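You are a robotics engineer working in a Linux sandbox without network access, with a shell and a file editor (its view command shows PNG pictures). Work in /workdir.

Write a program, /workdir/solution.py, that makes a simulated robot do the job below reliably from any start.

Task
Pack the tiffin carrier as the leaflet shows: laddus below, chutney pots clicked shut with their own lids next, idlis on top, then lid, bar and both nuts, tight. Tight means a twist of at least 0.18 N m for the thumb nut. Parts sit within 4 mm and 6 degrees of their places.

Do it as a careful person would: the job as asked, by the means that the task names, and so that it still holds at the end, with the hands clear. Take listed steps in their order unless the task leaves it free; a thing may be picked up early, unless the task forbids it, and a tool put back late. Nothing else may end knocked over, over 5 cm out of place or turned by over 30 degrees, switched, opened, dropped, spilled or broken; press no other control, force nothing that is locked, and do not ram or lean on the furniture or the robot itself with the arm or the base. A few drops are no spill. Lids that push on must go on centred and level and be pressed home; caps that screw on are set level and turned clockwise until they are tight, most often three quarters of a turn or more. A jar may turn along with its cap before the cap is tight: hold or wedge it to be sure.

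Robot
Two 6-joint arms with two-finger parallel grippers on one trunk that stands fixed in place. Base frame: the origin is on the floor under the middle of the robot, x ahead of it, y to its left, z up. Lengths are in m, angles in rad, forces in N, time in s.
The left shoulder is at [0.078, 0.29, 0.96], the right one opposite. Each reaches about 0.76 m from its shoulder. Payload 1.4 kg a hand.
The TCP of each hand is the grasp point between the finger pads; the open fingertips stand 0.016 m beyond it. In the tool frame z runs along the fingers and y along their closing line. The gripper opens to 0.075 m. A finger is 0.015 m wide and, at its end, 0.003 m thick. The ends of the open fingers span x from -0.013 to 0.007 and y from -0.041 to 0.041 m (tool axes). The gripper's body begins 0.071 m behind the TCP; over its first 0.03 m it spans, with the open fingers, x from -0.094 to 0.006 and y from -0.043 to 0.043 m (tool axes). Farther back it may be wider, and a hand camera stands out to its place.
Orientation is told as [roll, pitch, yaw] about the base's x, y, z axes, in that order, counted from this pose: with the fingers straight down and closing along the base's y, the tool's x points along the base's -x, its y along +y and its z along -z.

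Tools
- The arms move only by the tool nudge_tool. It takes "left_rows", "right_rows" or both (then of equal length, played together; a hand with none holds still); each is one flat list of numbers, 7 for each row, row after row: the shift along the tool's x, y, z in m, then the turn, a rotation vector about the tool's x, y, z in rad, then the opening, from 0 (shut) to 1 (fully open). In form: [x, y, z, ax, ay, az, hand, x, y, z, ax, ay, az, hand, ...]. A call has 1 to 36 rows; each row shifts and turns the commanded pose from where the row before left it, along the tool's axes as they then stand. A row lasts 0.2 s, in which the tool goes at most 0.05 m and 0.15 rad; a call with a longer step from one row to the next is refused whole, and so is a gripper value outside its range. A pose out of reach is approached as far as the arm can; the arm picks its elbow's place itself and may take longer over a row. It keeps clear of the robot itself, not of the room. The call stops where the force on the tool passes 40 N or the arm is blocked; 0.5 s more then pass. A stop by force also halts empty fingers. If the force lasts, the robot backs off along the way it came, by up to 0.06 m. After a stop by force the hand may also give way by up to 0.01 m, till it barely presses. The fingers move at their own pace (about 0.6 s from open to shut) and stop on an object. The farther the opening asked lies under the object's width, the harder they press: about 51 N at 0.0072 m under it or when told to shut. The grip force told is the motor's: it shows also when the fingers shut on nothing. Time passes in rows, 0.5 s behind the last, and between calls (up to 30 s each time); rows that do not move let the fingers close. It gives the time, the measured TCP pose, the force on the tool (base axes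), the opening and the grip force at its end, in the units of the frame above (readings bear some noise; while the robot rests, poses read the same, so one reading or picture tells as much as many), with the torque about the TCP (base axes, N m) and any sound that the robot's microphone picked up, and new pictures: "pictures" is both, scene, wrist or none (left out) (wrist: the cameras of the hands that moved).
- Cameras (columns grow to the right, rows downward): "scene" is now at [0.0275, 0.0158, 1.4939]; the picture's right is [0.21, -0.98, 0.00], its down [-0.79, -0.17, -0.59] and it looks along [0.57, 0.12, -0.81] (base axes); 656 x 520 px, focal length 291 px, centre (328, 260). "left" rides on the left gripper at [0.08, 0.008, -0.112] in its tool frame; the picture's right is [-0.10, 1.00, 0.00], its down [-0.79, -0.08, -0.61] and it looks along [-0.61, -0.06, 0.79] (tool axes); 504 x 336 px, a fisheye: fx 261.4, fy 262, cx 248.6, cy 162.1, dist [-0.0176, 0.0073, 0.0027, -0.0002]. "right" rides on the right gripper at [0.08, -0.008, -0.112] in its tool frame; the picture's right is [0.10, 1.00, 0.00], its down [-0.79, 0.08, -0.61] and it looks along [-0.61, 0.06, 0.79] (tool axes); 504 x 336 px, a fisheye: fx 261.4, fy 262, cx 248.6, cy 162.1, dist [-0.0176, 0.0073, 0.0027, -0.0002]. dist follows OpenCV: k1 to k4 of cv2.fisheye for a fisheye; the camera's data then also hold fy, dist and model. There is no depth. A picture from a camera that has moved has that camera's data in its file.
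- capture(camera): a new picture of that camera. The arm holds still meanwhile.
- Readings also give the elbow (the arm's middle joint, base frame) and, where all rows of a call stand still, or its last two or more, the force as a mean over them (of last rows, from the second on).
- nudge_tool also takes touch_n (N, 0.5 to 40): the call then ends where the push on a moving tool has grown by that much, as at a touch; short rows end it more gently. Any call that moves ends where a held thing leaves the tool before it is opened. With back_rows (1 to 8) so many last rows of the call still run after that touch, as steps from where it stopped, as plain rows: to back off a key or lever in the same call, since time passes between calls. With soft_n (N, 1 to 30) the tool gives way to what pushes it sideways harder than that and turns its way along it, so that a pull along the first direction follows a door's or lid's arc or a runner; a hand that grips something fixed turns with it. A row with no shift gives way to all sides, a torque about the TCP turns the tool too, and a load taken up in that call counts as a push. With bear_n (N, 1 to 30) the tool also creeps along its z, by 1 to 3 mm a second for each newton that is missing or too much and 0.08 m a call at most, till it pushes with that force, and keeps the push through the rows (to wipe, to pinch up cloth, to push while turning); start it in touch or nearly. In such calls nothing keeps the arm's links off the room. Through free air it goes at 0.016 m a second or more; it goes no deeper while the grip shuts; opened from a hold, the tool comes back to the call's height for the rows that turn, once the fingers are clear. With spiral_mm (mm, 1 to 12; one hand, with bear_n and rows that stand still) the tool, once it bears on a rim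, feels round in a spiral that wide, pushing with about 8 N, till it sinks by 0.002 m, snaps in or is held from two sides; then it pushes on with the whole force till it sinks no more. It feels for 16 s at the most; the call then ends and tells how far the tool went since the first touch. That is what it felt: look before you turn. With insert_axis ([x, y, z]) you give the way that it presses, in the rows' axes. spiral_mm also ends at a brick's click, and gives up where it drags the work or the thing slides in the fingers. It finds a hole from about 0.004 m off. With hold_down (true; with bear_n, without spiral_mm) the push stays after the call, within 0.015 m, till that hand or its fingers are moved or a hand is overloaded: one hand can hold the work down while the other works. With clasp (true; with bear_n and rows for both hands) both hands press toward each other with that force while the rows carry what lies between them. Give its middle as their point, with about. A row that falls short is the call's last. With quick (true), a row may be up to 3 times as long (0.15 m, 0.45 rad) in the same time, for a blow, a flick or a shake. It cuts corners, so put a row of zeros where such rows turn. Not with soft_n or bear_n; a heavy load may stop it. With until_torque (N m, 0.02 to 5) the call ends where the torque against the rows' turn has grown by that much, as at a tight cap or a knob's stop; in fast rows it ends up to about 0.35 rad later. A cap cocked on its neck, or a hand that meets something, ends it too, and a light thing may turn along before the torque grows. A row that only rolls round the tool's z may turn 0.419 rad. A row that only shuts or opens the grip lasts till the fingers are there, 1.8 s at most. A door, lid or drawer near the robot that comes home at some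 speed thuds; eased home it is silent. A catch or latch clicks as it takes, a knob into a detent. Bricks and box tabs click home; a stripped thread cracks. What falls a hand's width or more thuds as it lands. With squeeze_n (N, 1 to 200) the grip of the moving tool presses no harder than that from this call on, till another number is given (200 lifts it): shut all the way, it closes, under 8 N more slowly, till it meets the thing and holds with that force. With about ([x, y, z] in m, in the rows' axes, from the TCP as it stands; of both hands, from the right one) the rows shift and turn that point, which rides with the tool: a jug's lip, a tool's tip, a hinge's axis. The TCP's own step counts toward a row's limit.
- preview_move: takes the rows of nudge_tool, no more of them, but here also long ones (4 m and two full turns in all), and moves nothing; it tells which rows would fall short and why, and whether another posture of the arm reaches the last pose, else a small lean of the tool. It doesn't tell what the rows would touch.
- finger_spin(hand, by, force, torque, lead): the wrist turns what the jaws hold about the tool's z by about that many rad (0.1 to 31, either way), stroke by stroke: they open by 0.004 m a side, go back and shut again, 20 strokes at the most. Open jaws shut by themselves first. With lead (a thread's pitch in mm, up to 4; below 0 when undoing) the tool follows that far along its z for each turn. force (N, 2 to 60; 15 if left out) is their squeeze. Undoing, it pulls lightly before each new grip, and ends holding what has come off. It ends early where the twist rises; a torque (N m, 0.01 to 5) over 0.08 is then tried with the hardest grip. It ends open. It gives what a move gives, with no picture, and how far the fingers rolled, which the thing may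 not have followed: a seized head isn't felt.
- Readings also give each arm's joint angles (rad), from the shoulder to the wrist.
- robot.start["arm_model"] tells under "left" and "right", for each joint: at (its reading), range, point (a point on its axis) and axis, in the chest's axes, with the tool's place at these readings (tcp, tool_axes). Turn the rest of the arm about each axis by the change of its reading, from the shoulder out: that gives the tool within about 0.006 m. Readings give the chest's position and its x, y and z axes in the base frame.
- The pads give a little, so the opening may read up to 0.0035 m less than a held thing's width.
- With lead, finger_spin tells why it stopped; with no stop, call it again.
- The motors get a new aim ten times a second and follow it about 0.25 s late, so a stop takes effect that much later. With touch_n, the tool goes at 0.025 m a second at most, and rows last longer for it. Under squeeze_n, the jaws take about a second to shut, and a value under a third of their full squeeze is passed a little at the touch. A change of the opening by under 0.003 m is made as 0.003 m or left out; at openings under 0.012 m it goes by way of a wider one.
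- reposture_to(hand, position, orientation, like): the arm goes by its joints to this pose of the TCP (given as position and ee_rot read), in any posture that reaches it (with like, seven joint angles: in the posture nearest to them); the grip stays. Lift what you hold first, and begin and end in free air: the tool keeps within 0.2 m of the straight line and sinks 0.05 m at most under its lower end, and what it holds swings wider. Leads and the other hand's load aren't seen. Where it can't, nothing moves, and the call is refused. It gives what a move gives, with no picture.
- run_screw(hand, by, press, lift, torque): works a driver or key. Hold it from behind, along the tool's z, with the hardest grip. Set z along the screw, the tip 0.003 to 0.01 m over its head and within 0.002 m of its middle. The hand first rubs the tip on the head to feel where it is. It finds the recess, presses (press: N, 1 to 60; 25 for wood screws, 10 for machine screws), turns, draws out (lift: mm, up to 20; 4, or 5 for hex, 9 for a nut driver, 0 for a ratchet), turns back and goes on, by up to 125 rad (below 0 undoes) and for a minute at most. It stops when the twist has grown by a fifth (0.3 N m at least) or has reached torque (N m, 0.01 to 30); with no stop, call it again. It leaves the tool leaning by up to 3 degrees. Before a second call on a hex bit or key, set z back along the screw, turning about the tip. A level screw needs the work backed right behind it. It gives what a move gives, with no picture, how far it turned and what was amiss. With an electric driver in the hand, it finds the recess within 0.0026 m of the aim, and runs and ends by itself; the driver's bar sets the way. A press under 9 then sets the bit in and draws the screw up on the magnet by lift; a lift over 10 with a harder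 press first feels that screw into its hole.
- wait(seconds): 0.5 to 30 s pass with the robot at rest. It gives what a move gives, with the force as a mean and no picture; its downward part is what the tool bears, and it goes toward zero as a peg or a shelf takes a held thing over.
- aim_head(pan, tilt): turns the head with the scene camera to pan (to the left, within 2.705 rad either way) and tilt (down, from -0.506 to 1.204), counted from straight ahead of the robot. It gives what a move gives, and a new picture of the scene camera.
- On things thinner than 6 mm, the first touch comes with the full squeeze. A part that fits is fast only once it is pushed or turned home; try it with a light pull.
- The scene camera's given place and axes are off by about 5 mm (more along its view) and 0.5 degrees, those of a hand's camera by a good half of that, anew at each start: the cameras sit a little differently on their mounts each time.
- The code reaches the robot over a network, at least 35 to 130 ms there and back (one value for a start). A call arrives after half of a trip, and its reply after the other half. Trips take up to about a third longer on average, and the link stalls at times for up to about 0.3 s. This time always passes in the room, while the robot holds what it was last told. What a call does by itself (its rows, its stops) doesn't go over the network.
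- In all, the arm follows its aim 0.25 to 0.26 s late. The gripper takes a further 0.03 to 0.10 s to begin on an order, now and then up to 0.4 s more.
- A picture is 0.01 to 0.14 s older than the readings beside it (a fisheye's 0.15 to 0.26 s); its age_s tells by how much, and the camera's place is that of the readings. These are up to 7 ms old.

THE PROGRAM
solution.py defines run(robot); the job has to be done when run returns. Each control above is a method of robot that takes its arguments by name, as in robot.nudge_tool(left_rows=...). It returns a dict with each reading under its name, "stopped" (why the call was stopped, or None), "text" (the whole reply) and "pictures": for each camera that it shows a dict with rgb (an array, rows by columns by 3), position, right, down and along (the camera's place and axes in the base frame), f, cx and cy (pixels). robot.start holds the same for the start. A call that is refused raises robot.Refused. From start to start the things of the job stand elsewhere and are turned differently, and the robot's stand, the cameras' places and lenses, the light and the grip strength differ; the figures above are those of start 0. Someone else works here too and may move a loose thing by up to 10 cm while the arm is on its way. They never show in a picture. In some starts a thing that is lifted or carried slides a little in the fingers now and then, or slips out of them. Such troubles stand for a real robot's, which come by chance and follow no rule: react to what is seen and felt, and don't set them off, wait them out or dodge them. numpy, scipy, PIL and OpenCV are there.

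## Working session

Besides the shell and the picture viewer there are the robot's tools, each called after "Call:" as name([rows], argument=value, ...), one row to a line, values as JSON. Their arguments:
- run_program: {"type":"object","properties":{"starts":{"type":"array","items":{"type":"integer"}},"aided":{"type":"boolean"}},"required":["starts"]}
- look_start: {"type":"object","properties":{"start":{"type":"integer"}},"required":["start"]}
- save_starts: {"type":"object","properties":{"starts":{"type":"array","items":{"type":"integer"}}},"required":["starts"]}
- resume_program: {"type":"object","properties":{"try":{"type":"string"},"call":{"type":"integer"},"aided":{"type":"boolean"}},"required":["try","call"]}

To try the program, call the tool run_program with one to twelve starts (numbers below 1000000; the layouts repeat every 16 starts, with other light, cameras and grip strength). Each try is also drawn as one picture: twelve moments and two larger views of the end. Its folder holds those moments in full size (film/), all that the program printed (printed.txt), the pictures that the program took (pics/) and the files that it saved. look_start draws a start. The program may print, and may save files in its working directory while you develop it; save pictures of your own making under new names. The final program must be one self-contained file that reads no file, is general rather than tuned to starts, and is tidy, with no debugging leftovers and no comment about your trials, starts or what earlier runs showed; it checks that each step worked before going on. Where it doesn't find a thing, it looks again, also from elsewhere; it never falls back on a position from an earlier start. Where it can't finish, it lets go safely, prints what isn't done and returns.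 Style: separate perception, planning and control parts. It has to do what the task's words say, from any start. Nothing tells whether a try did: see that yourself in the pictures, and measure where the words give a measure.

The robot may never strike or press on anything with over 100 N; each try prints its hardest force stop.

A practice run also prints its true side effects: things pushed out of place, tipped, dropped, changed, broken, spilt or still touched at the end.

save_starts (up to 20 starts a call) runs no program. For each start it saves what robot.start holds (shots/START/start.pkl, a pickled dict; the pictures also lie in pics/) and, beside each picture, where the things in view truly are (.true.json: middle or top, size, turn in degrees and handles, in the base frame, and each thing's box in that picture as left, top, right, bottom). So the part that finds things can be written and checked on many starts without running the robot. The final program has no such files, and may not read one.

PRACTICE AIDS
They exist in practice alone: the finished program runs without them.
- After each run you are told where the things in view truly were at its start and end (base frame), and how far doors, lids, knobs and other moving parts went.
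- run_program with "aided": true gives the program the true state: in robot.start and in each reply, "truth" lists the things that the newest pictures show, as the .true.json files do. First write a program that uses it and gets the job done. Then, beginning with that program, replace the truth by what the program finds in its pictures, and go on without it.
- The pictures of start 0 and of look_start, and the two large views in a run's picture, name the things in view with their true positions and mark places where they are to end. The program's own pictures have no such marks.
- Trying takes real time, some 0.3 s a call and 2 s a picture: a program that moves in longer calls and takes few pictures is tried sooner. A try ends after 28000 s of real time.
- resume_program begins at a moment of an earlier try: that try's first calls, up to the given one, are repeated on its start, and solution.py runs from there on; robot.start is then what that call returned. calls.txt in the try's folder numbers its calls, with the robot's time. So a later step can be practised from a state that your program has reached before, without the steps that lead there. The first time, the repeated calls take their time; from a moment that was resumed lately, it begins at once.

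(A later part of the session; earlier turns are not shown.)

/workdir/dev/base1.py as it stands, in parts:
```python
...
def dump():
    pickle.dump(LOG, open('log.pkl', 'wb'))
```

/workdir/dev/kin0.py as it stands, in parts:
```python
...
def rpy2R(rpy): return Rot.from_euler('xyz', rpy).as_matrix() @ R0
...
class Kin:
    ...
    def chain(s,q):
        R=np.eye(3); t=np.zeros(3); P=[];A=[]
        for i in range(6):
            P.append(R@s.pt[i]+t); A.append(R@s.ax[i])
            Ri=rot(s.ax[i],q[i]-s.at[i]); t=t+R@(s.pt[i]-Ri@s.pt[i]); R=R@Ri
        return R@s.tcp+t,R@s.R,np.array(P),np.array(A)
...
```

View /workdir/dev/v.png

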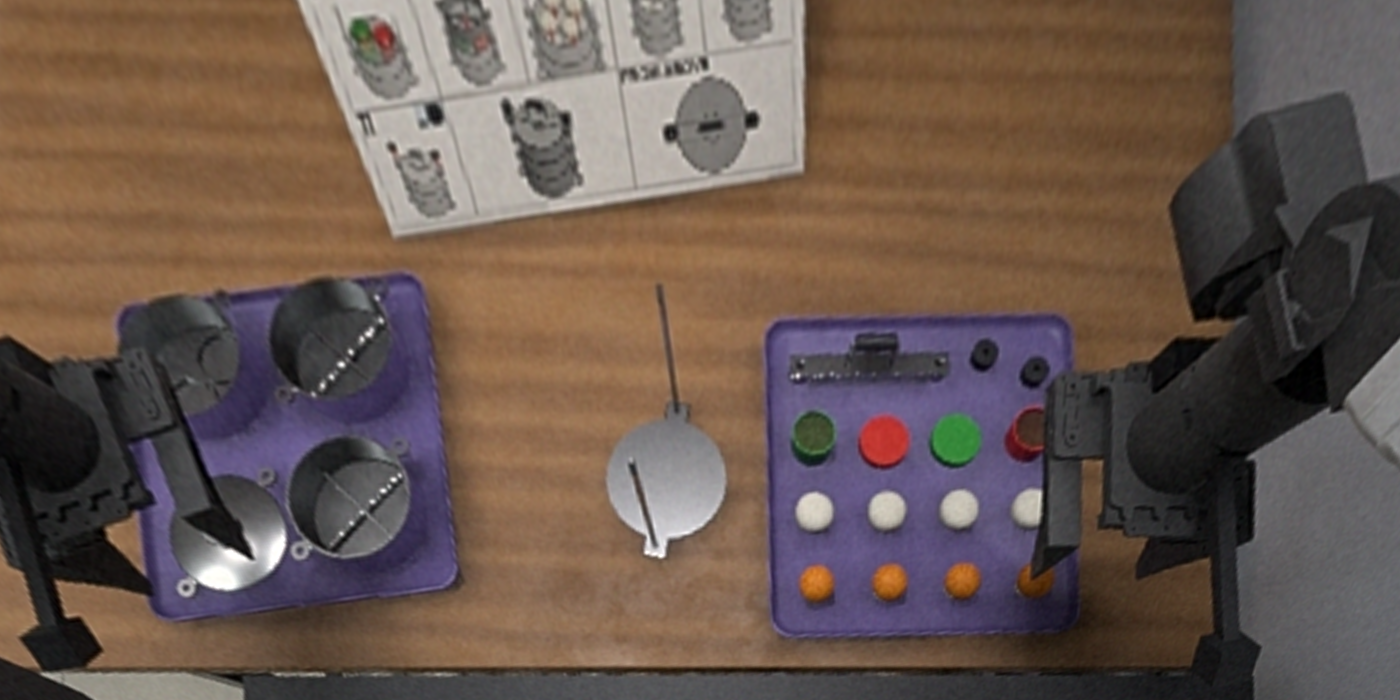

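```bash
mkdir -p /workdir/src && cd /workdir && cat > src/a_geometry.py <<'EOF'
import itertools

import cv2
import numpy as np
from scipy import ndimage
from scipy.spatial.transform import Rotation

# =====================================================================================
# Geometry helpers. A pose is a 4 x 4 matrix; lengths are in m, angles in rad.
# =====================================================================================

EX, EY, EZ = np.eye(3)
FINGERS_DOWN = np.diag([-1.0, 1.0, -1.0])


def unit(v):
    v = np.asarray(v, float)
    return v / (np.linalg.norm(v, axis=-1, keepdims=True) + 1e-12)


def wrap(angle, period=2 * np.pi):
    return (angle + period / 2) % period - period / 2


def heading(angle):
    angle = np.asarray(angle, float)
    return np.stack([np.cos(angle), np.sin(angle), np.zeros_like(angle)], -1)


def bearing(v):
    return float(np.arctan2(v[1], v[0]))


def skew(v):
    return np.array([[0.0, -v[2], v[1]], [v[2], 0.0, -v[0]], [-v[1], v[0], 0.0]])


def turn(vector):
    """Rotation matrix of a rotation vector."""
    return cv2.Rodrigues(np.asarray(vector, float).reshape(3, 1))[0]


def turn_vector(R):
    """Rotation vector of a rotation matrix."""
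    s = np.array([R[2, 1] - R[1, 2], R[0, 2] - R[2, 0], R[1, 0] - R[0, 1]]) / 2
    sine, cosine = np.linalg.norm(s), (R[0, 0] + R[1, 1] + R[2, 2] - 1) / 2
    if cosine < -0.9:
        return Rotation.from_matrix(R).as_rotvec()
    return s * (np.arctan2(sine, cosine) / sine) if sine > 1e-9 else s


def orthonormal(M):
    U, _, V = np.linalg.svd(M)
    return U @ V


def pose(R=None, p=None):
    T = np.eye(4)
    if R is not None:
        T[:3, :3] = R
    if p is not None:
        T[:3, 3] = p
    return T


def flat_pose(x, y, z, yaw=0.0):
    return pose(turn(EZ * yaw), (x, y, z))


def inverse(T):
    return pose(T[:3, :3].T, -T[:3, :3].T @ T[:3, 3])


def apply(T, points):
    return np.asarray(points, float) @ T[:3, :3].T + T[:3, 3]


def shifted(T, by):
    return pose(T[:3, :3], T[:3, 3] + by)


def yaw_of(T):
    return bearing(T[:3, 0])


def lean_of(T):
    return float(np.arccos(np.clip(T[2, 2], -1, 1)))


def small_move(x):
    """Pose of a small move, given as shift and rotation vector."""
    return pose(turn(x[3:6]), x[:3])


def move_of(T):
    return np.r_[T[:3, 3], turn_vector(T[:3, :3])]


def adjoint(T):
    """Carries a small move from the frame T into its parent frame."""
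    A = np.zeros((6, 6))
    A[:3, :3] = A[3:, 3:] = T[:3, :3]
    A[:3, 3:] = skew(T[:3, 3]) @ T[:3, :3]
    return A


def blend(A, B, t):
    return pose(A[:3, :3] @ turn(t * turn_vector(A[:3, :3].T @ B[:3, :3])), A[:3, 3] + t * (B[:3, 3] - A[:3, 3]))


def gap(A, B):
    """Distance and angle between two poses."""
    return (float(np.linalg.norm(A[:3, 3] - B[:3, 3])),
            float(np.linalg.norm(turn_vector(A[:3, :3].T @ B[:3, :3]))))


def turned_about(T, point, vector):
    R = turn(vector)
    return pose(R, point - R @ point) @ T


EOF
cat > dev/edge0.py <<'EOF'
import sys, pickle
exec(open('/workdir/src/a_geometry.py').read())
class Picture:
    def __init__(s, shot):
        s.rgb = shot['rgb']; s.f = np.array([shot['f'], shot.get('fy', shot['f'])]); s.c = np.array([shot['cx'], shot['cy']]); s.k = shot.get('dist')
        s.T = pose(orthonormal(np.array([shot['right'], shot['down'], shot['along']], float).T), shot['position'])
        s.smooth = cv2.GaussianBlur(s.rgb.astype(np.float32), (0, 0), 0.7)
        s.free = np.zeros(s.rgb.shape[:2], np.uint8); s.free[2:-2, 2:-2] = 1
    def pixel(s, Y):
        if s.k is None: return Y[..., :2] / np.maximum(Y[..., 2:], 1e-3) * s.f + s.c
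        r = np.hypot(Y[..., 0], Y[..., 1]) + 1e-12; t = np.arctan2(r, Y[..., 2]); t2 = np.minimum(t * t, 2.5); k = s.k
        d = t * (1 + t2 * (k[0] + t2 * (k[1] + t2 * (k[2] + t2 * k[3]))))
        return Y[..., :2] * (d / r)[..., None] * s.f + s.c
    def project(s, X): return s.pixel(apply(inverse(s.T), X))
    def ray(s, uv):
        m = (np.asarray(uv, float) - s.c) / s.f
        if s.k is None: return unit(np.concatenate([m, np.ones_like(m[..., :1])], -1))
        d = np.linalg.norm(m, axis=-1) + 1e-12; t = d.copy(); k = s.k
        for _ in range(5):
            t2 = t * t; t = d / (1 + t2 * (k[0] + t2 * (k[1] + t2 * (k[2] + t2 * k[3]))))
        return np.concatenate([m * (np.sin(t) / d)[..., None], np.cos(t)[..., None]], -1)
    def mask_hand(s, mount, w):
        fin = np.array([[7, 0, 16], [7, 3, 16], [-8, 0, 16], [9, 6, -12], [9, 22, -50], [9, 23, -68], [7, 0, -68], [-55, 0, -32], [-88, 0, -45], [-88, 20, -64], [-88, 0, -64]]) / 1e3
        parts = [(fin + [0, w / 2, 0]) * [1, sg, 1] for sg in (1, -1)]
        parts.append(np.array(list(itertools.product((-94, 4), (-45, 45), (-71, -100)))) / 1e3)
        sg = np.sign(mount[1, 3])
        parts.append(np.array(list(itertools.product((-30, 7), (w * 500 - 37, w * 500 + 22), (-64, -75)))) / 1e3 * [1, sg, 1])
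        parts.append(np.array(list(itertools.product((-70, -15), (-32, 32), (-90, -200)))) / 1e3)
        m = np.zeros_like(s.free)
        for P in parts:
            P = np.vstack([P] + [(P[:, None] * t + P[None] * (1 - t)).reshape(-1, 3) for t in (0.5,)])
            cv2.fillConvexPoly(m, cv2.convexHull(np.round(s.pixel(apply(inverse(mount), P))).astype(np.int32)), 1)
        s.free[cv2.dilate(m, np.ones((13, 13), np.uint8)) > 0] = 0
        v, u = np.indices(m.shape); s.free[np.hypot(u - s.c[0], v - s.c[1]) > 265] = 0
CUES = dict(orange=(0.7, 0, -0.7), pale=(0, 0.7, -0.7), green=(-0.5, 0.8, -0.3), red=(0.8, -0.2, -0.6), purple=(-0.5, -0.3, 0.8), dark=(-0.58, -0.58, -0.58), bright=(0.58, 0.58, 0.58))
def ring(c, r, cue, n=48, arc=(0, 2 * np.pi), out=1):
    a = arc[0] + (arc[1] - arc[0]) * (np.arange(n) + 0.5) / n
    return np.asarray(c, float) + r * heading(a), heading(a + np.pi / 2), out * heading(a), cue
def blob(eye, c, radii, cue, n=32):
    radii = np.asarray(radii); e = (eye - c) / radii; d = np.linalg.norm(e); e = e / d
    u = unit(np.cross(e, EX + 0.01 * EY)); v = np.cross(e, u); a = 2 * np.pi * np.arange(n)[:, None] / n
    o = np.cos(a) * u + np.sin(a) * v
    return c + (e / d + np.sqrt(1 - 1 / d ** 2) * o) * radii, (np.cos(a) * v - np.sin(a) * u) * radii, o * radii, cue
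def line(a, b, out, cue, n=12):
    a, b = np.asarray(a, float), np.asarray(b, float); t = (np.arange(n)[:, None] + 0.5) / n
    return a + t * (b - a), np.tile(unit(b - a), (n, 1)), np.tile(np.asarray(out, float), (n, 1)), cue
def sides(eye, c, r, z0, z1, cue, n=8):
    v = (eye - c)[:2]; a = bearing(v); b = np.arccos(min(1, r / np.linalg.norm(v)))
    return [line(c + r * heading(t) + EZ * z0, c + r * heading(t) + EZ * z1, heading(t), cue, n) for t in (a + b, a - b)]
def tube(eye, edge, rho):
    X, D, O, cue = edge; n = unit(np.cross(D, X - eye)); n *= np.sign((n * O).sum(1))[:, None]
    return X + rho * n, D, n, cue
def search(pic, T, edges, reach):
    """T: body in camera. Returns mask of found, rays, offsets."""
    X = np.vstack([e[0] for e in edges]); D = np.vstack([e[1] for e in edges]); O = np.vstack([e[2] for e in edges])
    cue = np.concatenate([[e[3]] * len(e[0]) for e in edges])
    Y = apply(T, X); uv = pic.pixel(Y); R = T[:3, :3]
    t = unit(pic.pixel(Y + 1e-4 * unit(D) @ R.T) - uv); n = t[:, ::-1] * [1, -1]
    n *= np.sign((n * (pic.pixel(Y + 1e-4 * unit(O) @ R.T) - uv)).sum(1) + 1e-12)[:, None]
    S = np.arange(-reach - 1.5, reach + 1.6, 0.5)
    P = (uv[:, None] + S[None, :, None] * n[:, None]).astype(np.float32)
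    prof = sum(cv2.remap(pic.smooth, P[..., 0] + np.float32(k * t[:, :1]), P[..., 1] + np.float32(k * t[:, 1:]), cv2.INTER_LINEAR, borderMode=cv2.BORDER_REPLICATE) for k in (-1.2, 0, 1.2)) / 3
    free = cv2.remap(pic.free, P[..., 0], P[..., 1], cv2.INTER_NEAREST)[:, 2:-2] > 0
    d = (prof[:, 4:] - prof[:, :-4]) / 2; S = S[2:-2]
    resp = np.linalg.norm(d, axis=2)
    for name in set(cue):
        m = cue == name
        if name == 'steel':
            ch = np.linalg.norm(prof[m] - prof[m].mean(2, keepdims=True), axis=2); resp[m] = (ch[:, 4:] - ch[:, :-4]) / 2
        elif name != 'any': resp[m] = -d[m] @ np.array(CUES[name], np.float32)
    peak = (resp[:, 1:-1] >= resp[:, :-2]) & (resp[:, 1:-1] > resp[:, 2:]) & free[:, 1:-1]
    score = np.where(peak, resp[:, 1:-1], 0) * np.exp(-0.5 * (S[1:-1] / reach) ** 2)
    i = score.argmax(1) + 1; k = np.arange(len(X)); a, b, c = resp[k, i - 1], resp[k, i], resp[k, i + 1]
    off = S[i] + 0.25 * (a - c) / np.minimum(a - 2 * b + c, -1e-6)
    vis = free[:, len(S) // 2] & (Y[:, 2] > 0)
    ok = vis & (score.max(1) > 0) & (b > 1.5)
    off = np.where(ok, off, 0)
    ray = pic.ray(uv + off[:, None] * n); m = unit(np.cross(ray, D @ R.T))
    m *= np.sign((m * (O @ R.T)).sum(1) + 1e-12)[:, None]
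    return dict(X=X, ok=ok, vis=vis, m=m, off=off, uv=uv, n=n, w=pic.f[0] / np.linalg.norm(Y, axis=1), strength=b)
EOF
cat > dev/cal1.py <<'EOF'
import sys; sys.path.insert(0,'/workdir/dev')
from edge0 import *
from kin0 import Kin, rpy2R
np.set_printoptions(precision=2,suppress=True,linewidth=200)
DIM=dict(tray_a=.160,tray_b=.154,tray_z=.012,laddu_r=.0175,laddu_z=.019,idli_r=.019,idli_h=.0115,idli_z=.0115,pot_r=.0215,pot_z=.027,cap_r=.0235,cap_z=.007,
  rim_r=.0570,rim_z=.0465,rim_t=.0015,ear_x=.068,ear_r=.0095,hole_r=.0045,ear_z=.042,lid_r=.058,lid_z=.002,lear_z=.003,lear_x=.068,lear_r=.0095,lhole_r=.0045,knob_r=.015,knob_z=.019)
def shape(kind,eye,d):
    if kind=='tray':
        a,b,z=d['tray_a'],d['tray_b'],d['tray_z']; c=0.025
        return [line((s*a,-b+c,z),(s*a,b-c,z),(s,0,0),'purple',24) for s in (1,-1)]+[line((-a+c,s*b,z),(a-c,s*b,z),(0,s,0),'purple',24) for s in (1,-1)]
    if kind=='laddu': return [blob(eye,EZ*d['laddu_z'],[d['laddu_r']]*3,'orange')]
    if kind=='idli': return [blob(eye,EZ*d['idli_z'],[d['idli_r'],d['idli_r'],d['idli_h']],'pale')]
    if 'pot' in kind or 'cap' in kind:
        cue,k=kind.split(); r,z=d[k+'_r'],d[k+'_z']; a=bearing(eye)
        return [ring(EZ*z,r,cue,20,(a+1.7,a+2*np.pi-1.7)),ring(EZ*0,d.get(k+'_r0',r),cue,16,(a-1.2,a+1.2))]
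    if kind=='tin':
        E=[tube(eye,ring(EZ*d['rim_z'],d['rim_r'],'steel',40,(a+.2,a+np.pi-.2)),d['rim_t']) for a in (0,np.pi)]
        for s in (0,np.pi):
            c=heading(s)*d['ear_x']+EZ*d['ear_z']
            E+=[ring(c,d['ear_r'],'steel',14,(s-2.,s+2.)),ring(c,d['hole_r'],'steel',12,out=-1)]
        return E
    if kind=='lid':
        E=[ring(EZ*d['lid_z'],d['lid_r'],'steel',40,(a+.2,a+np.pi-.2)) for a in (0,np.pi)]
        for s in (0,np.pi):
            c=heading(s)*d['lear_x']+EZ*d['lear_z']
            E+=[ring(c,d['lear_r'],'steel',14,(s-2.,s+2.)),ring(c,d['lhole_r'],'steel',12,out=-1)]
        a=bearing(eye)
        return E+[ring(EZ*d['knob_z'],d['knob_r'],'any',20)]
DIM['pot_r0']=.02; DIM['cap_r0']=.0235
def bodies(truth):
    B=[]; F=[t for t in truth if t['name']=='laddu']; yaw=np.radians(F[0]['yaw']+90)
    for t in truth:
        k={'laddu':'laddu','idli':'idli','divided tin':'tin','pot tin':'tin','tiffin lid':'lid'}.get(t['name'])
        if k: B.append([k,flat_pose(*t['centre'][:2],.744,np.radians(t['yaw']))])
    P=sorted([t['centre'] for t in truth if t['name']=='chutney pot'],key=lambda c:-c[1]); a,b=np.array(P)
    for k,s in (('green pot',0),('red cap',1/3),('green cap',2/3),('red pot',1)): B.append([k,flat_pose(*(a+(b-a)*s)[:2],.744)])
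    c=(a+b)/2-0.0365*heading(yaw); B.append(['tray',flat_pose(c[0],c[1],.74,yaw)])
    T=[t for t in truth if 'tin' in t['name'] or 'lid' in t['name']]; c=np.mean([t['centre'] for t in T],0)
    B.append(['tray',flat_pose(c[0],c[1],.74,np.radians([t['yaw'] for t in T if 'lid' in t['name']][0]+42))])
    return B
def views(L):
    V=[];last=None; trail={'left':[],'right':[]}
    for i,(n,kw,r,qc) in enumerate(L):
        if 'left_position' in r:
            last=r
            for h in trail: trail[h].append(np.array(r[h+'_joint angles'])[[0,1,3,4,5,6]])
        for h in ('left','right'):
            if h in r.get('pictures',{}):
                p=Picture(r['pictures'][h]); p.hand=h; p.i=i; p.tool=pose(rpy2R(last[h+'_ee_rot']),last[h+'_position']); p.T0=p.T.copy()
                p.mount=inverse(p.tool)@p.T; p.mask_hand(p.mount,last[h+'_grip_width']); p.q=trail[h][-1]; p.trail=np.array(trail[h]); p.qc=None if qc is None else qc[h]; V.append(p)
    return V
def measure(p,B,reach):
    M=[]
    for j,(k,T) in enumerate(B):
        if np.linalg.norm(T[:3,3]-p.T[:3,3])>0.5: continue
        eye=apply(inverse(T),p.T[:3,3]); s=search(p,inverse(p.T)@T,shape(k,eye,DIM),reach)
        if s['ok'].sum()>=6: s['j']=j; s['eye']=eye; M.append(s)
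    return M
def fit_cam(p,B,reaches,prior=True):
    for reach in reaches:
        M=measure(p,B,reach)
        if not M: return 0,0
        X=np.vstack([apply(B[s['j']][1],s['X'][s['ok']]) for s in M]); m=np.vstack([s['m'][s['ok']] for s in M]); w=np.concatenate([s['w'][s['ok']] for s in M])
        for sc in (reach/2,reach/4,reach/6):
            Y=apply(inverse(p.T),X); r=(m*Y).sum(1)*w; J=-np.c_[m,np.cross(Y,m)]*w[:,None]; W=1/(1+(r/sc)**2)**2
            p.T=p.T@small_move(-np.linalg.solve(J.T@(J*W[:,None])+np.diag([1/.003**2]*3+[1/.01**2]*3)*reach*.2,J.T@(W*r)))
    return (np.abs(r)<0.7).sum()/sum(s['vis'].sum() for s in M),(np.abs(r)<0.7).sum()
def draw(p,B,sc=2):
    im=cv2.resize((255*(p.rgb[...,::-1]/255.)**.75).astype(np.uint8),None,fx=sc,fy=sc,interpolation=cv2.INTER_CUBIC)
    for s in measure(p,B,2):
        for uv,ok,vis,o in zip(s['uv'],s['ok'],s['vis'],s['off']):
            if vis: cv2.circle(im,tuple(np.round(((uv+.5)*sc-.5)*16).astype(int)),12,(0,255,0) if ok and abs(o)<.7 else (0,0,255),-1,shift=4)
    return im
if __name__=='__main__':
    L=pickle.load(open(sys.argv[1],'rb')); B=bodies(L[0][2]['truth']); V=[p for p in views(L) if 0<p.i<168]
    rng=np.random.default_rng(0); good=[]
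    for p in V:
        best=(0,0,p.T)
        for t in range(14):
            p.T=p.tool@small_move(np.r_[rng.normal(0,.005,3),rng.normal(0,.04,3)]*(t>0))@p.mount
            f,n=fit_cam(p,B,(24,16,10,6,4,2.5,2))
            if n>best[1]: best=(f,n,p.T)
            if f>0.6: break
        p.T=best[2]; d=move_of(inverse(p.tool)@p.T@inverse(p.mount)); p.f_ok=best[0]
        if best[0]<0.6: print(p.i,p.hand[0],'%.2f'%best[0],best[1],d[:3]*1e3,np.degrees(d[3:]))
    pickle.dump((B,V,DIM),open(sys.argv[2],'wb'))
EOF
time python3 dev/cal1.py runs/005_start1/log.pkl dev/c1.pkl
```

```text
17 r 0.58 220 [-0.67  4.51 -5.5 ] [-2.95  0.74  0.03]
23 r 0.58 195 [-9.89 -1.06 -2.7 ] [ 2.73 -1.45 -0.49]
29 r 0.47 172 [-1.88  9.33 -4.86] [-2.07 -1.32  1.38]
33 r 0.51 157 [-8.55  1.08  0.9 ] [ 2.1  -3.88 -0.39]
39 r 0.55 167 [-12.19   0.82  -2.59] [ 2.26 -1.88  0.04]
43 r 0.58 229 [-4.5   6.26 -3.45] [-2.62 -1.78  0.01]
47 r 0.59 189 [-11.52  -3.15  -5.25] [ 2.98 -0.57 -0.95]
49 r 0.59 212 [-9.29  5.43 -3.52] [-0.33 -2.9  -0.45]
53 r 0.54 184 [-10.73   1.2   -2.97] [ 2.22 -2.26 -0.55]
55 r 0.58 195 [-8.85 -0.65 -3.5 ] [ 2.06 -2.48 -0.32]
57 r 0.48 171 [-0.53  4.2  -2.75] [-2.83  0.87  0.71]
59 r 0.54 206 [ 3.51  5.76 -5.67] [-1.8  -0.3   0.13]
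63 r 0.51 177 [-9.88  5.08 -7.48] [-0.16 -2.29  0.71]
69 r 0.55 199 [-12.52   2.91  -5.52] [ 0.84 -2.07 -0.49]
71 r 0.57 215 [-0.55  4.67 -4.48] [-3.01  0.62  0.22]
73 r 0.51 163 [-11.69   2.55  -6.59] [ 1.35 -2.23 -0.2 ]
75 r 0.54 178 [-4.11  8.62 -1.26] [-1.78 -2.81  0.02]
77 r 0.52 199 [ 1.71  5.66 -5.87] [-2.19 -0.61  0.58]
91 l 0.54 194 [ 1.31 -1.58 -2.18] [-0.77 -1.24 -2.69]
97 l 0.57 249 [ 1.27 -3.17 -3.5 ] [-0.92 -1.53 -2.93]
103 l 0.54 220 [-4.59 -1.59 -2.02] [ 2.12 -0.19 -2.98]
109 l 0.50 266 [ 0.04  0.23 -1.89] [ 1.61 -1.73 -2.54]
123 l 0.57 261 [ 2.22 -0.35 -3.73] [ 0.76 -1.53 -3.89]
125 l 0.58 246 [ 1.25 -1.88 -1.93] [ 0.56 -2.22 -3.02]
131 l 0.53 223 [-4.16 -4.28 -0.81] [ 1.31  0.64 -2.74]
135 l 0.56 257 [ 1.5  -0.01 -3.21] [ 0.91 -1.84 -3.1 ]
139 l 0.53 213 [ 1.46 -1.58 -3.  ] [ 0.07 -2.12 -3.04]
141 l 0.53 202 [ 1.71 -1.27 -3.15] [ 0.27 -1.63 -3.62]
145 l 0.53 216 [ 2.74  0.45 -5.05] [ 0.24 -1.74 -3.48]
147 l 0.59 236 [-2.29 -2.2  -4.89] [ 1.72  0.3  -2.98]
149 l 0.58 223 [ 1.76 -3.48 -0.45] [-1.05 -2.46 -3.51]
151 l 0.46 157 [-1.85 -1.47 -0.23] [-1.28  0.01 -3.42]
153 l 0.58 235 [ 0.79 -1.42 -1.09] [ 1.06 -1.9  -3.13]
157 l 0.59 236 [-2.99 -1.55 -2.46] [ 2.11  0.56 -2.66]
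161 l 0.58 238 [-0.37 -2.75 -2.08] [-0.22 -2.08 -3.18]
164 l 0.59 256 [ 1.77 -1.87  1.08] [ 0.67 -2.32 -3.17]
166 l 0.57 250 [ 0.41 -0.77 -0.05] [ 0.65 -2.93 -3.34]
real	0m52.500s
user	0m51.453s
sys	0m0.980s
```

```bash
cd /workdir && cat > dev/cal2.py <<'EOF'
import sys; sys.path.insert(0,'/workdir/dev')
import cal1
from cal1 import *
def bundle(B,V,DIM,free,reaches=(3,3,2,2,2),shape=None,prior0=True):
    shape=shape or cal1.shape
    B0=[T.copy() for k,T in B]; nb,nv,nd=len(B),len(V),len(free); N=6*nv+3*nb+nd; D0=dict(DIM)
    for reach in reaches:
        H=np.zeros((N,N)); g=np.zeros(N); R=[]
        for iv,p in enumerate(V):
            for s in measure(p,B,reach):
                ok=s['ok']; j=s['j']; k,T=B[j]; TT=inverse(p.T)@T; X=s['X'][ok]; m=s['m'][ok]; w=s['w'][ok]
                Y=apply(TT,X); r=(m*Y).sum(1)*w; ml=m@TT[:3,:3]
                Jd=np.zeros((len(X),nd))
                for a,name in enumerate(free):
                    d=dict(DIM); d[name]+=1e-5; Jd[:,a]=((np.vstack([e[0] for e in shape(k,s['eye'],d)])[ok]-X)*ml).sum(1)/1e-5
                J=np.c_[-m,-np.cross(Y,m),ml[:,:2],np.cross(X,ml)[:,2],Jd]*w[:,None]; W=1/(1+(r/(reach/3))**2)**2/0.3**2/3
                ix=np.r_[6*iv+np.arange(6),6*nv+3*j+np.arange(3),6*nv+3*nb+np.arange(nd)]
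                H[np.ix_(ix,ix)]+=J.T@(J*W[:,None]); g[ix]+=J.T@(W*r); R.append((k,r))
        for j,(k,T) in enumerate(B):
            sg=np.array([.0003,.0003,.01]) if k in('laddu','idli','tin','lid') else np.array([.01,.01,.1]); e=move_of(inverse(B0[j])@T)[[0,1,5]]
            ix=6*nv+3*j+np.arange(3); H[ix,ix]+=1/sg**2; g[ix]+=e/sg**2
        for a,name in enumerate(free): i=6*nv+3*nb+a; H[i,i]+=1/.003**2; g[i]+=(DIM[name]-D0[name])/.003**2
        H[np.arange(6*nv),np.arange(6*nv)]+=1/.02**2
        x=-np.linalg.solve(H,g); C=np.linalg.inv(H)
        for iv,p in enumerate(V): p.T=p.T@small_move(x[6*iv:6*iv+6]); p.C=C[6*iv:6*iv+6,6*iv:6*iv+6]; p.H=H[6*iv:6*iv+6,6*iv:6*iv+6]
        for j in range(nb): a=x[6*nv+3*j:]; B[j][1]=B[j][1]@flat_pose(a[0],a[1],0,a[2])
        for a,name in enumerate(free): DIM[name]+=x[6*nv+3*nb+a]
    print({k:'%.2f'%(1.48*np.median(np.abs(np.concatenate([r for kk,r in R if kk==k])))) for k in set(k for k,r in R)})
    print(' '.join('%s=%.1f(%.1f)'%(n,DIM[n]*1e3,1e3*C[6*nv+3*nb+a,6*nv+3*nb+a]**.5) for a,n in enumerate(free)))
if __name__=='__main__':
    B,V,D=pickle.load(open(sys.argv[1],'rb'))
    bundle(B,V,DIM,[k for k in DIM if k not in('laddu_z','rim_z')],(5,4,3,3,2,2,2))
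    pickle.dump((B,V,DIM),open(sys.argv[2],'wb'))
    cv2.imwrite('dev/v.png',np.vstack([np.hstack([draw(V[i],B)[:480,100:900] for i in r]) for r in ((3,9),(31,38))]))
EOF
time python3 dev/cal2.py dev/c1.pkl dev/c2.pkl
cat > dev/cal3.py <<'EOF'
import sys; sys.path.insert(0,'/workdir/dev')
from cal1 import *
from scipy.optimize import least_squares
B,V,D=pickle.load(open(sys.argv[1],'rb'))
st=pickle.load(open('shots/1/start.pkl','rb'))
MASS=np.array([0,1.2,1.0,0.45,0.4,0.9])
def grav(k,q):
    p,R,P,A=k.chain(q); com=[P[0],(P[1]+P[2])/2,(P[2]+P[3])/2,(P[3]+P[4])/2,P[5]+[0,0,0],p+R@[-.04,0,-.09]]
    return np.array([sum(A[j]@np.cross(com[i]-P[j],[0,0,-9.81*MASS[i]]) for i in range(j,6)) for j in range(6)])
for h in ('right','left'):
    k=Kin(st,h); W=[p for p in V if p.hand==h]
    for p in W:
        q=p.q; pp,RR,P,A=k.chain(q); J=np.vstack([np.cross(A,pp-P).T/1e-4,A.T/4e-4,np.eye(6)/6e-4])
        p.qm=q+np.linalg.lstsq(J,np.r_[(p.tool[:3,3]-pp)/1e-4,turn_vector(p.tool[:3,:3]@RR.T)/4e-4,np.zeros(6)],rcond=None)[0]
        p.g=grav(k,p.qm); p.lead=np.clip((p.qc-p.qm)/np.array([.009,.022,.02,.022,.02,.018]),-1,1)
        s=np.zeros(6)
        for a,b in zip(p.trail,p.trail[1:]): s=np.clip(s+(b-a)/0.01,-1,1)
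        p.dir=s; p.L=np.linalg.cholesky(np.linalg.inv(p.C+np.diag([.0002**2]*3+[.0005**2]*3))).T
    mount=W[0].mount
    for terms in (['off'],['off','grav'],['off','dir'],['off','grav','dir'],['off','grav','dir','gain'],['off','grav','dir','base'],['off','grav','dir','sg']):
        def model(x,p):
            dq=0; Bs=np.eye(4)
            for i,t in enumerate(terms):
                v=x[6+6*i:12+6*i]
                if t=='base': Bs=pose(p=k.pt[0])@small_move(v)@pose(p=-k.pt[0])
                else: dq=dq+v*{'off':1,'grav':p.g,'dir':p.dir,'gain':p.qm-W[0].qm,'lead':p.lead,'sg':np.tanh(p.g/0.1)}[t]
            pp,RR=k.fk(p.qm+dq); return Bs@pose(RR,pp)@mount@small_move(x[:6])
        err=lambda x:np.array([move_of(inverse(p.T)@model(x,p)) for p in W])
        f=lambda x:np.r_[np.concatenate([p.L@e for p,e in zip(W,err(x))]),x[:3]/.003,x[3:6]/.005,x[6:]/.05]
        s=least_squares(f,np.zeros(6+6*len(terms)),loss='soft_l1'); e=err(s.x)
        print(h,terms,'cost %.0f'%s.cost,'mad mm',1.48e3*np.median(np.abs(e[:,:3]),0),'deg',1.48*np.degrees(np.median(np.abs(e[:,3:]),0)))
        if len(terms)>2: print('    mount',s.x[:6]*1e3,*[f'{t} {(s.x[6+6*i:12+6*i]*1e3).round(1)}' for i,t in enumerate(terms)])
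    print('sig',np.median([np.sqrt(np.diag(p.C)) for p in W],0)*1e3)
EOF
python3 dev/cal3.py dev/c2.pkl
```

```text
{'tray': '0.17', 'lid': '0.31', 'red pot': '0.19', 'idli': '0.26', 'green cap': '0.28', 'tin': '0.32', 'laddu': '0.25', 'green pot': '0.20', 'red cap': '0.17'}
tray_a=160.1(0.2) tray_b=155.0(0.2) tray_z=14.6(0.1) laddu_r=16.8(0.0) idli_r=19.3(0.0) idli_h=16.3(0.1) idli_z=10.9(0.1) pot_r=21.6(0.1) pot_z=26.6(0.1) cap_r=24.5(0.1) cap_z=9.3(0.1) rim_r=58.6(0.1) rim_t=0.0(0.1) ear_x=68.4(0.1) ear_r=8.8(0.0) hole_r=3.0(0.0) ear_z=43.1(0.0) lid_r=58.6(0.1) lid_z=3.7(0.1) lear_z=6.1(0.1) lear_x=68.9(0.1) lear_r=9.2(0.0) lhole_r=2.8(0.1) knob_r=16.9(0.1) knob_z=18.1(0.2) pot_r0=20.1(0.1) cap_r0=22.2(0.1)
right ['off'] cost 488 mad mm [1.73 2.35 1.27] deg [0.26 0.07 0.24]
right ['off', 'grav'] cost 358 mad mm [1.81 2.49 1.07] deg [0.29 0.15 0.23]
right ['off', 'dir'] cost 455 mad mm [1.94 2.2  1.39] deg [0.4  0.14 0.24]
right ['off', 'grav', 'dir'] cost 336 mad mm [1.48 2.11 1.09] deg [0.35 0.15 0.13]
    mount [ 0.76  4.62 -0.57  0.68 -4.   -3.18] off [ 12.8 -79.9  76.9 -70.1  -9.9   6.4] grav [ 0.   4.5 -4.1 20.4 19.8 12.9] dir [ 0.3 -0.5 -0.1  1.7 -1.7  1.3]
right ['off', 'grav', 'dir', 'gain'] cost 297 mad mm [1.19 2.16 0.86] deg [0.36 0.12 0.16]
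    mount [ 0.69  6.55 -2.51  3.65 -3.4  -2.72] off [  8.5   9.9  96.1 -88.4 -18.1   7.8] grav [  0.  -10.4  -6.   37.7  74.7   9. ] dir [-0.7 -0.4  0.6  1.  -2.   0.2] gain [ 13.7  94.1 -17.3  15.1  54.2   1.3]
right ['off', 'grav', 'dir', 'base'] cost 112 mad mm [0.43 0.27 0.32] deg [0.13 0.12 0.09]
    mount [0.02 3.61 1.25 1.75 0.87 0.49] off [ -5.3   9.6   4.9 -62.4 -23.1 -11.5] grav [-0.   0.7 -0.4  6.7 13.4  0.1] dir [-1.4 -0.  -0.  -0.1 -1.8  0.1] base [-14.6   0.1   0.6  -3.9 -22.6  -5.3]
right ['off', 'grav', 'dir', 'sg'] cost 333 mad mm [1.38 2.01 1.04] deg [0.38 0.15 0.14]
    mount [ 0.71  4.49 -0.38  0.55 -4.2  -3.27] off [ 13.  -41.2  38.5 -68.9  -9.8   6.4] grav [ 0.   4.8 -4.2 23.9 24.7  0.6] dir [ 0.4 -0.4 -0.   1.9 -1.8  1.5] sg [  0.  -41.2  38.5  -2.   -0.7   4.9]
sig [0.45 0.41 0.27 1.29 1.53 1.17]
left ['off'] cost 308 mad mm [1.19 1.39 1.01] deg [0.2  0.24 0.34]
left ['off', 'grav'] cost 289 mad mm [1.13 1.04 0.71] deg [0.22 0.23 0.35]
left ['off', 'dir'] cost 261 mad mm [1.11 1.44 1.08] deg [0.25 0.1  0.18]
left ['off', 'grav', 'dir'] cost 246 mad mm [0.85 1.52 0.7 ] deg [0.27 0.11 0.23]
    mount [-0.45  2.61 -2.02  0.3   0.46  0.15] off [-11.5 -32.8  13.7 -34.9 -15.2  42.6] grav [  0.    1.4   2.8   4.4   1.4 -81.5] dir [-2.2 -0.6  0.4 -0.7 -0.6 -2.4]
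left ['off', 'grav', 'dir', 'gain'] cost 218 mad mm [1.01 1.05 0.66] deg [0.26 0.1  0.22]
    mount [-0.47  1.82 -1.77 -2.07  1.04  0.59] off [ -8.9  -3.5  35.  -34.6 -21.8  42.8] grav [  0.   -1.5  -1.1  12.1 -71.8  21.8] dir [-3.4 -0.7  0.  -0.8 -1.5 -2. ] gain [ 16.1  14.9  -6.9  -1.2 -44.1  -0.2]
left ['off', 'grav', 'dir', 'base'] cost 109 mad mm [0.5  0.66 0.3 ] deg [0.09 0.07 0.09]
    mount [-0.99  2.13 -1.66 -0.37  1.19  0.88] off [ -0.3   8.9  -1.9 -26.   -6.3  50.6] grav [-0.   0.4  1.4  5.5  3.   1.5] dir [-3.3 -0.4  0.  -1.2 -2.1 -0.9] base [ -4.4   1.9  -1.1  -1.6 -21.9   0.3]
left ['off', 'grav', 'dir', 'sg'] cost 241 mad mm [0.87 1.48 0.69] deg [0.29 0.13 0.23]
    mount [-0.51  2.84 -2.34  0.56  0.65  0.32] off [-11.6 -15.1   8.2 -36.3 -15.7  43. ] grav [ 0.   1.2  2.4  1.5 -5.2 -2.7] dir [-2.2 -0.5  0.3 -0.9 -0.7 -3.1] sg [ -0.  -15.1   8.2   1.4   1.1 -29. ]
sig [0.4  0.34 0.31 1.19 1.42 1.17]
real	0m20.970s
user	0m21.077s
sys	0m0.731s
```

```bash
cd /workdir
cat > src/b_arm.py <<'EOF'
# =====================================================================================
# Arm model: ideal kinematics, and the errors that lie between readings and real hand.
# =====================================================================================

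JOINT_SLOTS = [0, 1, 3, 4, 5, 6]
MAX_OPENING = 0.075


def about(axis, angles):
    """Stack of rotations about one of the coordinate axes."""
    angles = np.asarray(angles, float)
    R = np.zeros(angles.shape + (3, 3))
    i, j = (axis + 1) % 3, (axis + 2) % 3
    R[..., axis, axis] = 1
    R[..., i, i] = R[..., j, j] = np.cos(angles)
    R[..., j, i] = np.sin(angles)
    R[..., i, j] = -R[..., j, i]
    return R


def read_pose(reply, hand):
    R = Rotation.from_euler("xyz", reply[hand + "_ee_rot"]).as_matrix() @ FINGERS_DOWN
    return pose(R, reply[hand + "_position"])


class Kinematics:
    """Closed-form kinematics of a yaw-pitch-pitch-pitch-yaw-roll arm; works on stacks."""

    def __init__(self, start, hand):
        model = start["arm_model"][hand]
        chest = np.array(start["chest position"], float)
        points = np.array(model["point"])[JOINT_SLOTS] + chest
        axes = unit(np.array(model["axis"])[JOINT_SLOTS])
        tool = pose(orthonormal(np.array(model["tool_axes"]).T), np.array(model["tcp"]) + chest)
        self.limits = np.array(model["range"])[JOINT_SLOTS]
        self.shoulder = np.r_[points[0, :2], points[1, 2]]
        wrist = points[4] + axes[4] * ((points[5] - points[4]) @ axes[4])
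        self.links = [np.linalg.norm(b - a) for a, b in
                      zip([self.shoulder, *points[1:4]], [*points[1:4], wrist])]
        self.wrist = apply(inverse(tool), wrist) * [1, 0, 1]
        self.sign, self.zero = np.ones(6), np.zeros(6)
        ideal = self.solve(tool)
        self.sign = np.sign((self.chain(ideal)[2] * axes).sum(1))
        self.zero = ideal - self.sign * np.array(model["at"])[JOINT_SLOTS]

    def chain(self, q):
        """Tool pose, and a point and the direction of each joint's axis."""
        c = np.asarray(q) * self.sign + self.zero
        swing = about(2, c[..., 0])
        upper, fore, wrist = (swing @ about(1, c[..., 1:k].sum(-1)) for k in (2, 3, 4))
        p1 = self.shoulder + self.links[0] * swing[..., 0]
        p2 = p1 + self.links[1] * upper[..., 2]
        p3 = p2 + self.links[2] * fore[..., 0]
        p4 = p3 - self.links[3] * wrist[..., 2]
        R = wrist @ about(0, c[..., 4]) @ about(2, c[..., 5])
        T = np.zeros(c.shape[:-1] + (4, 4))
        T[..., :3, :3] = R @ FINGERS_DOWN
        T[..., :3, 3] = p4 - T[..., :3, :3] @ self.wrist
        T[..., 3, 3] = 1
        points = np.stack([0 * p1 + self.shoulder, p1, p2, p3, p4, p4], -2)
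        axes = np.stack([swing[..., 2]] + [swing[..., 1]] * 3 + [wrist[..., 0], R[..., 2]], -2)
        return T, points, axes * self.sign[:, None]

    def tool(self, q):
        return self.chain(q)[0]

    def solve(self, T):
        """Joint angles for a tool pose; NaN where it is out of reach."""
        w = T[..., :3, 3] + T[..., :3, :3] @ self.wrist - self.shoulder
        c0 = np.arctan2(w[..., 1], w[..., 0])
        M = about(2, -c0) @ T[..., :3, :3] @ FINGERS_DOWN
        c4 = np.arcsin(np.clip(-M[..., 1, 2], -1, 1))
        c5 = np.arctan2(M[..., 1, 0], M[..., 1, 1])
        pitch = np.arctan2(M[..., 0, 2], M[..., 2, 2])
        ahead = np.hypot(w[..., 0], w[..., 1]) - self.links[0] + self.links[3] * np.sin(pitch)
        up = w[..., 2] + self.links[3] * np.cos(pitch)
        a, b, d = self.links[1], self.links[2], np.hypot(ahead, up)
        with np.errstate(invalid="ignore"):
            c1 = np.arctan2(ahead, up) - np.arccos((a * a + d * d - b * b) / (2 * a * d))
        fore = np.arctan2(a * np.cos(c1) - up, ahead - a * np.sin(c1))
        c = np.stack([c0, c1, fore - c1, pitch - fore, c4, c5], -1)
        return (c - self.zero) * self.sign

    def slack(self, q):
        """Least distance of any joint from its end, the stretched elbow included."""
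        room = np.minimum(q - self.limits[:, 0], self.limits[:, 1] - q).min(-1)
        bend = q[..., 2] * self.sign[2] + self.zero[2] + np.pi / 2
        return np.nan_to_num(np.minimum(room, (bend - 0.2) / 2), nan=-1.0)

    def weight_torques(self, q):
        """Rough torque of the links' weight about each joint."""
        T, P, A = self.chain(q)
        hand = T[..., :3, 3] + T[..., :3, :3] @ [-0.04, 0.0, -0.09]
        middles = np.concatenate([(P[..., :5, :] + P[..., 1:, :]) / 2, hand[..., None, :]], -2)
        weights = 9.81 * np.array([0.0, 1.2, 1.0, 0.45, 0.4, 0.9])
        borne = np.triu(np.tile(weights, (6, 1)))
        lever = borne @ middles - borne.sum(1)[:, None] * P
        return (np.cross(lever, -EZ) * A).sum(-1)


class ArmModel:
    """Where the hand and its camera really are, given the readings and learnt errors."""

    OFFSET, BASE, SAG, PLAY, DRIFT, MOUNT = (slice(6 * i, 6 * i + 6) for i in range(6))
    DRIFT_SPREAD = np.array([0.0005] * 3 + [0.002] * 3)
    SPREAD = np.r_[0.015, 0.02, 0.02, 0.05, 0.04, 0.05,
                   0.012, 0.008, 0.008, 0.015, 0.025, 0.015,
                   0.0, 0.001, 0.0015, 0.005, 0.005, 0.0,
                   0.0015, 0.0005, 0.0005, 0.001, 0.001, 0.001,
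                   DRIFT_SPREAD,
                   0.003, 0.003, 0.003, 0.004, 0.004, 0.004]

    def __init__(self, start, hand):
        self.hand = hand
        self.kin = Kinematics(start, hand)
        self.errors = np.zeros(36)
        self.errors[self.SAG] = [0.0, 0.0005, 0.0005, 0.005, 0.005, 0.0]
        self.errors[self.PLAY] = [0.002, 0.0, 0.0, 0.0005, 0.0015, 0.001]
        self.side = np.zeros(6)
        self.q = np.array(start[hand + "_joint angles"])[JOINT_SLOTS]
        self.read(start)
        self.stated_mount = inverse(read_pose(start, hand)) @ camera_pose(start["pictures"][hand])

    def read(self, reply, way=()):
        """Takes new readings; way lists joint angles that were passed since the last."""
        q = np.array(reply[self.hand + "_joint angles"])[JOINT_SLOTS]
        T, P, A = self.kin.chain(q)
        told = read_pose(reply, self.hand)
        J = np.vstack([np.cross(A, T[:3, 3] - P).T / 1e-4, A.T / 4e-4, np.eye(6) / 8e-4])
        miss = np.r_[(told[:3, 3] - T[:3, 3]) / 1e-4, turn_vector(told[:3, :3] @ T[:3, :3].T) / 4e-4, np.zeros(6)]
        for passed in [*way, q + np.linalg.lstsq(J, miss, rcond=None)[0]]:
            self.side = self.side_after(self.side, passed - self.q)
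            self.q = passed
        self.opening = float(reply[self.hand + "_grip_width"])

    def side_after(self, side, step):
        """Which flank of its play each joint lies on (-1 to 1) after a step."""
        return np.clip(side + step / np.maximum(self.errors[self.PLAY], 0.001), -1, 1)

    def base(self):
        at = pose(p=self.kin.shoulder)
        return at @ small_move(self.errors[self.BASE]) @ inverse(at)

    def bend(self, q, side):
        e = self.errors
        return e[self.OFFSET] + e[self.SAG] * self.kin.weight_torques(q) - e[self.PLAY] * side

    def tool(self, q=None):
        q = self.q if q is None else q
        return self.base() @ self.kin.tool(q + self.bend(q, self.side)) @ small_move(self.errors[self.DRIFT])

    def mount(self):
        return self.stated_mount @ small_move(self.errors[self.MOUNT])

    def camera(self):
        return self.tool() @ self.mount()

    def solve(self, T, side=0.0):
        """Readings at which the real hand is at T."""
        links = self.kin.solve(inverse(self.base()) @ T @ inverse(small_move(self.errors[self.DRIFT])))
        return links - self.bend(links - self.errors[self.OFFSET], side)

    def slack(self, T):
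        return self.kin.slack(self.solve(T))

    def joints_at(self, q):
        """Real places of the joints."""
        return apply(self.base(), self.kin.chain(q + self.errors[self.OFFSET])[1])

    def sensitivity(self):
        """How the real hand moves (base axes) with each of the errors."""
        _, P, A = self.kin.chain(self.q + self.bend(self.q, self.side))
        joints = adjoint(self.base()) @ np.vstack([np.cross(P, A).T, A.T])
        return np.hstack([joints, adjoint(pose(p=self.kin.shoulder)), joints * self.kin.weight_torques(self.q),
                          -joints * self.side, adjoint(self.tool()), np.zeros((6, 6))])


def camera_pose(shot):
    axes = np.array([shot["right"], shot["down"], shot["along"]], float).T
    return pose(orthonormal(axes), shot["position"])


EOF
python3 - <<'EOF'
exec(open('src/a_geometry.py').read()); exec(open('src/b_arm.py').read())
import pickle
np.set_printoptions(precision=4,suppress=True,linewidth=170)
for s in (0,5):
  st=pickle.load(open(f'shots/{s}/start.pkl','rb'))
  for h in('left','right'):
    k=Kinematics(st,h); print(np.array(k.links),k.wrist,k.sign,k.zero,k.shoulder)
L=pickle.load(open('runs/005_start1/log.pkl','rb')); st=L[0][2]
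for h in('left','right'):
    a=ArmModel(st,h); E=[];D=[]; prev=None
    for n,kw,r,qc in L[1:]:
        if 'left_position' not in r: continue
        q0=a.q.copy(); a.read(r); q=np.array(r[h+'_joint angles'])[JOINT_SLOTS]
        E.append(np.r_[a.kin.solve(read_pose(r,h))-q, gap(a.tool(a.solve(a.tool(),a.side)),a.tool())])
        if kw and h+'_rows' in kw: D.append((a.q-q0,qc[h]-a.q,a.kin.weight_torques(a.q)))
    E=np.array(E); print(h,E.mean(0)*1e3,E.std(0)*1e3)
    D=np.array(D)
    for j in range(6):
        dq,lead,g=D[:,:,j].T; m=(np.abs(dq)>0.004)&(lead*dq>0); sg=np.sign(dq[m])
        A=np.c_[sg,sg*np.abs(g[m]),np.ones(m.sum()),g[m]] if j in(1,2,3) else np.c_[sg,np.ones(m.sum())]
        x=np.linalg.lstsq(A,lead[m],rcond=None)[0]; print('  j',j,m.sum(),(x*1e3).round(1),'res %.1f'%(1e3*np.std(A@x-lead[m])),'g',g.min().round(1),g.max().round(1))
EOF
```

```text
[0.02   0.264  0.2523 0.074 ] [-0.0441  0.     -0.1663] [-1.  1.  1.  1.  1.  1.] [ 0.0001  0.     -1.8111 -1.3305 -1.5708  0.    ] [0.0601 0.3    0.9599]
[0.02   0.264  0.2522 0.0739] [-0.044   0.     -0.1663] [ 1.  1.  1.  1. -1. -1.] [-0.0001 -0.0002 -1.8103 -1.3309  1.5709 -0.    ] [ 0.0601 -0.3     0.9599]
[0.02   0.264  0.2522 0.0739] [-0.0439  0.     -0.1664] [-1.  1.  1.  1.  1.  1.] [-0.0001  0.     -1.8109 -1.3306 -1.5709  0.    ] [0.06   0.3001 0.9601]
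[0.02   0.264  0.2523 0.074 ] [-0.044   0.     -0.1663] [ 1.  1.  1.  1. -1. -1.] [-0.0001 -0.     -1.811  -1.3307  1.5707  0.0002] [ 0.06   -0.2999  0.9601]
left [-0.2944  0.2856 -0.03   -0.2322 -0.1158 -0.3346  0.015   0.0557] [0.8041 0.7902 1.0263 0.8714 0.8554 0.9873 0.005  0.0198]
  j 0 45 [ 6.  -0.2] res 2.4 g 0.0 0.0
  j 1 35 [ 1.8  2.6 -7.1  0.6] res 3.5 g 4.2 11.6
  j 2 39 [ 11.6   1.2 -24.    3.7] res 4.6 g 5.2 5.9
  j 3 34 [19.6 13.2 -0.3  2.9] res 4.8 g -0.2 0.7
  j 4 38 [14.2 -0.8] res 3.8 g -0.2 0.2
  j 5 36 [13.6 -1.5] res 2.2 g -0.0 0.0
right [ 0.3805  0.1536  0.1519 -0.6025  0.0958  0.4335  0.0149  0.0557] [0.9188 1.0365 1.0622 1.1061 0.9749 0.9834 0.0047 0.0185]
  j 0 32 [ 8.  -2.9] res 3.2 g 0.0 0.0
  j 1 32 [ 6.5  2.1 -3.7 -0.4] res 2.3 g 1.1 10.7
  j 2 29 [ 1.7  2.8 21.7 -4.2] res 3.1 g 5.1 6.6
  j 3 31 [16.2  3.   1.   5.3] res 4.3 g -0.4 1.1
  j 4 33 [20.4  0.2] res 2.7 g -0.3 0.4
  j 5 31 [16.  -2.4] res 2.7 g -0.0 0.0
```

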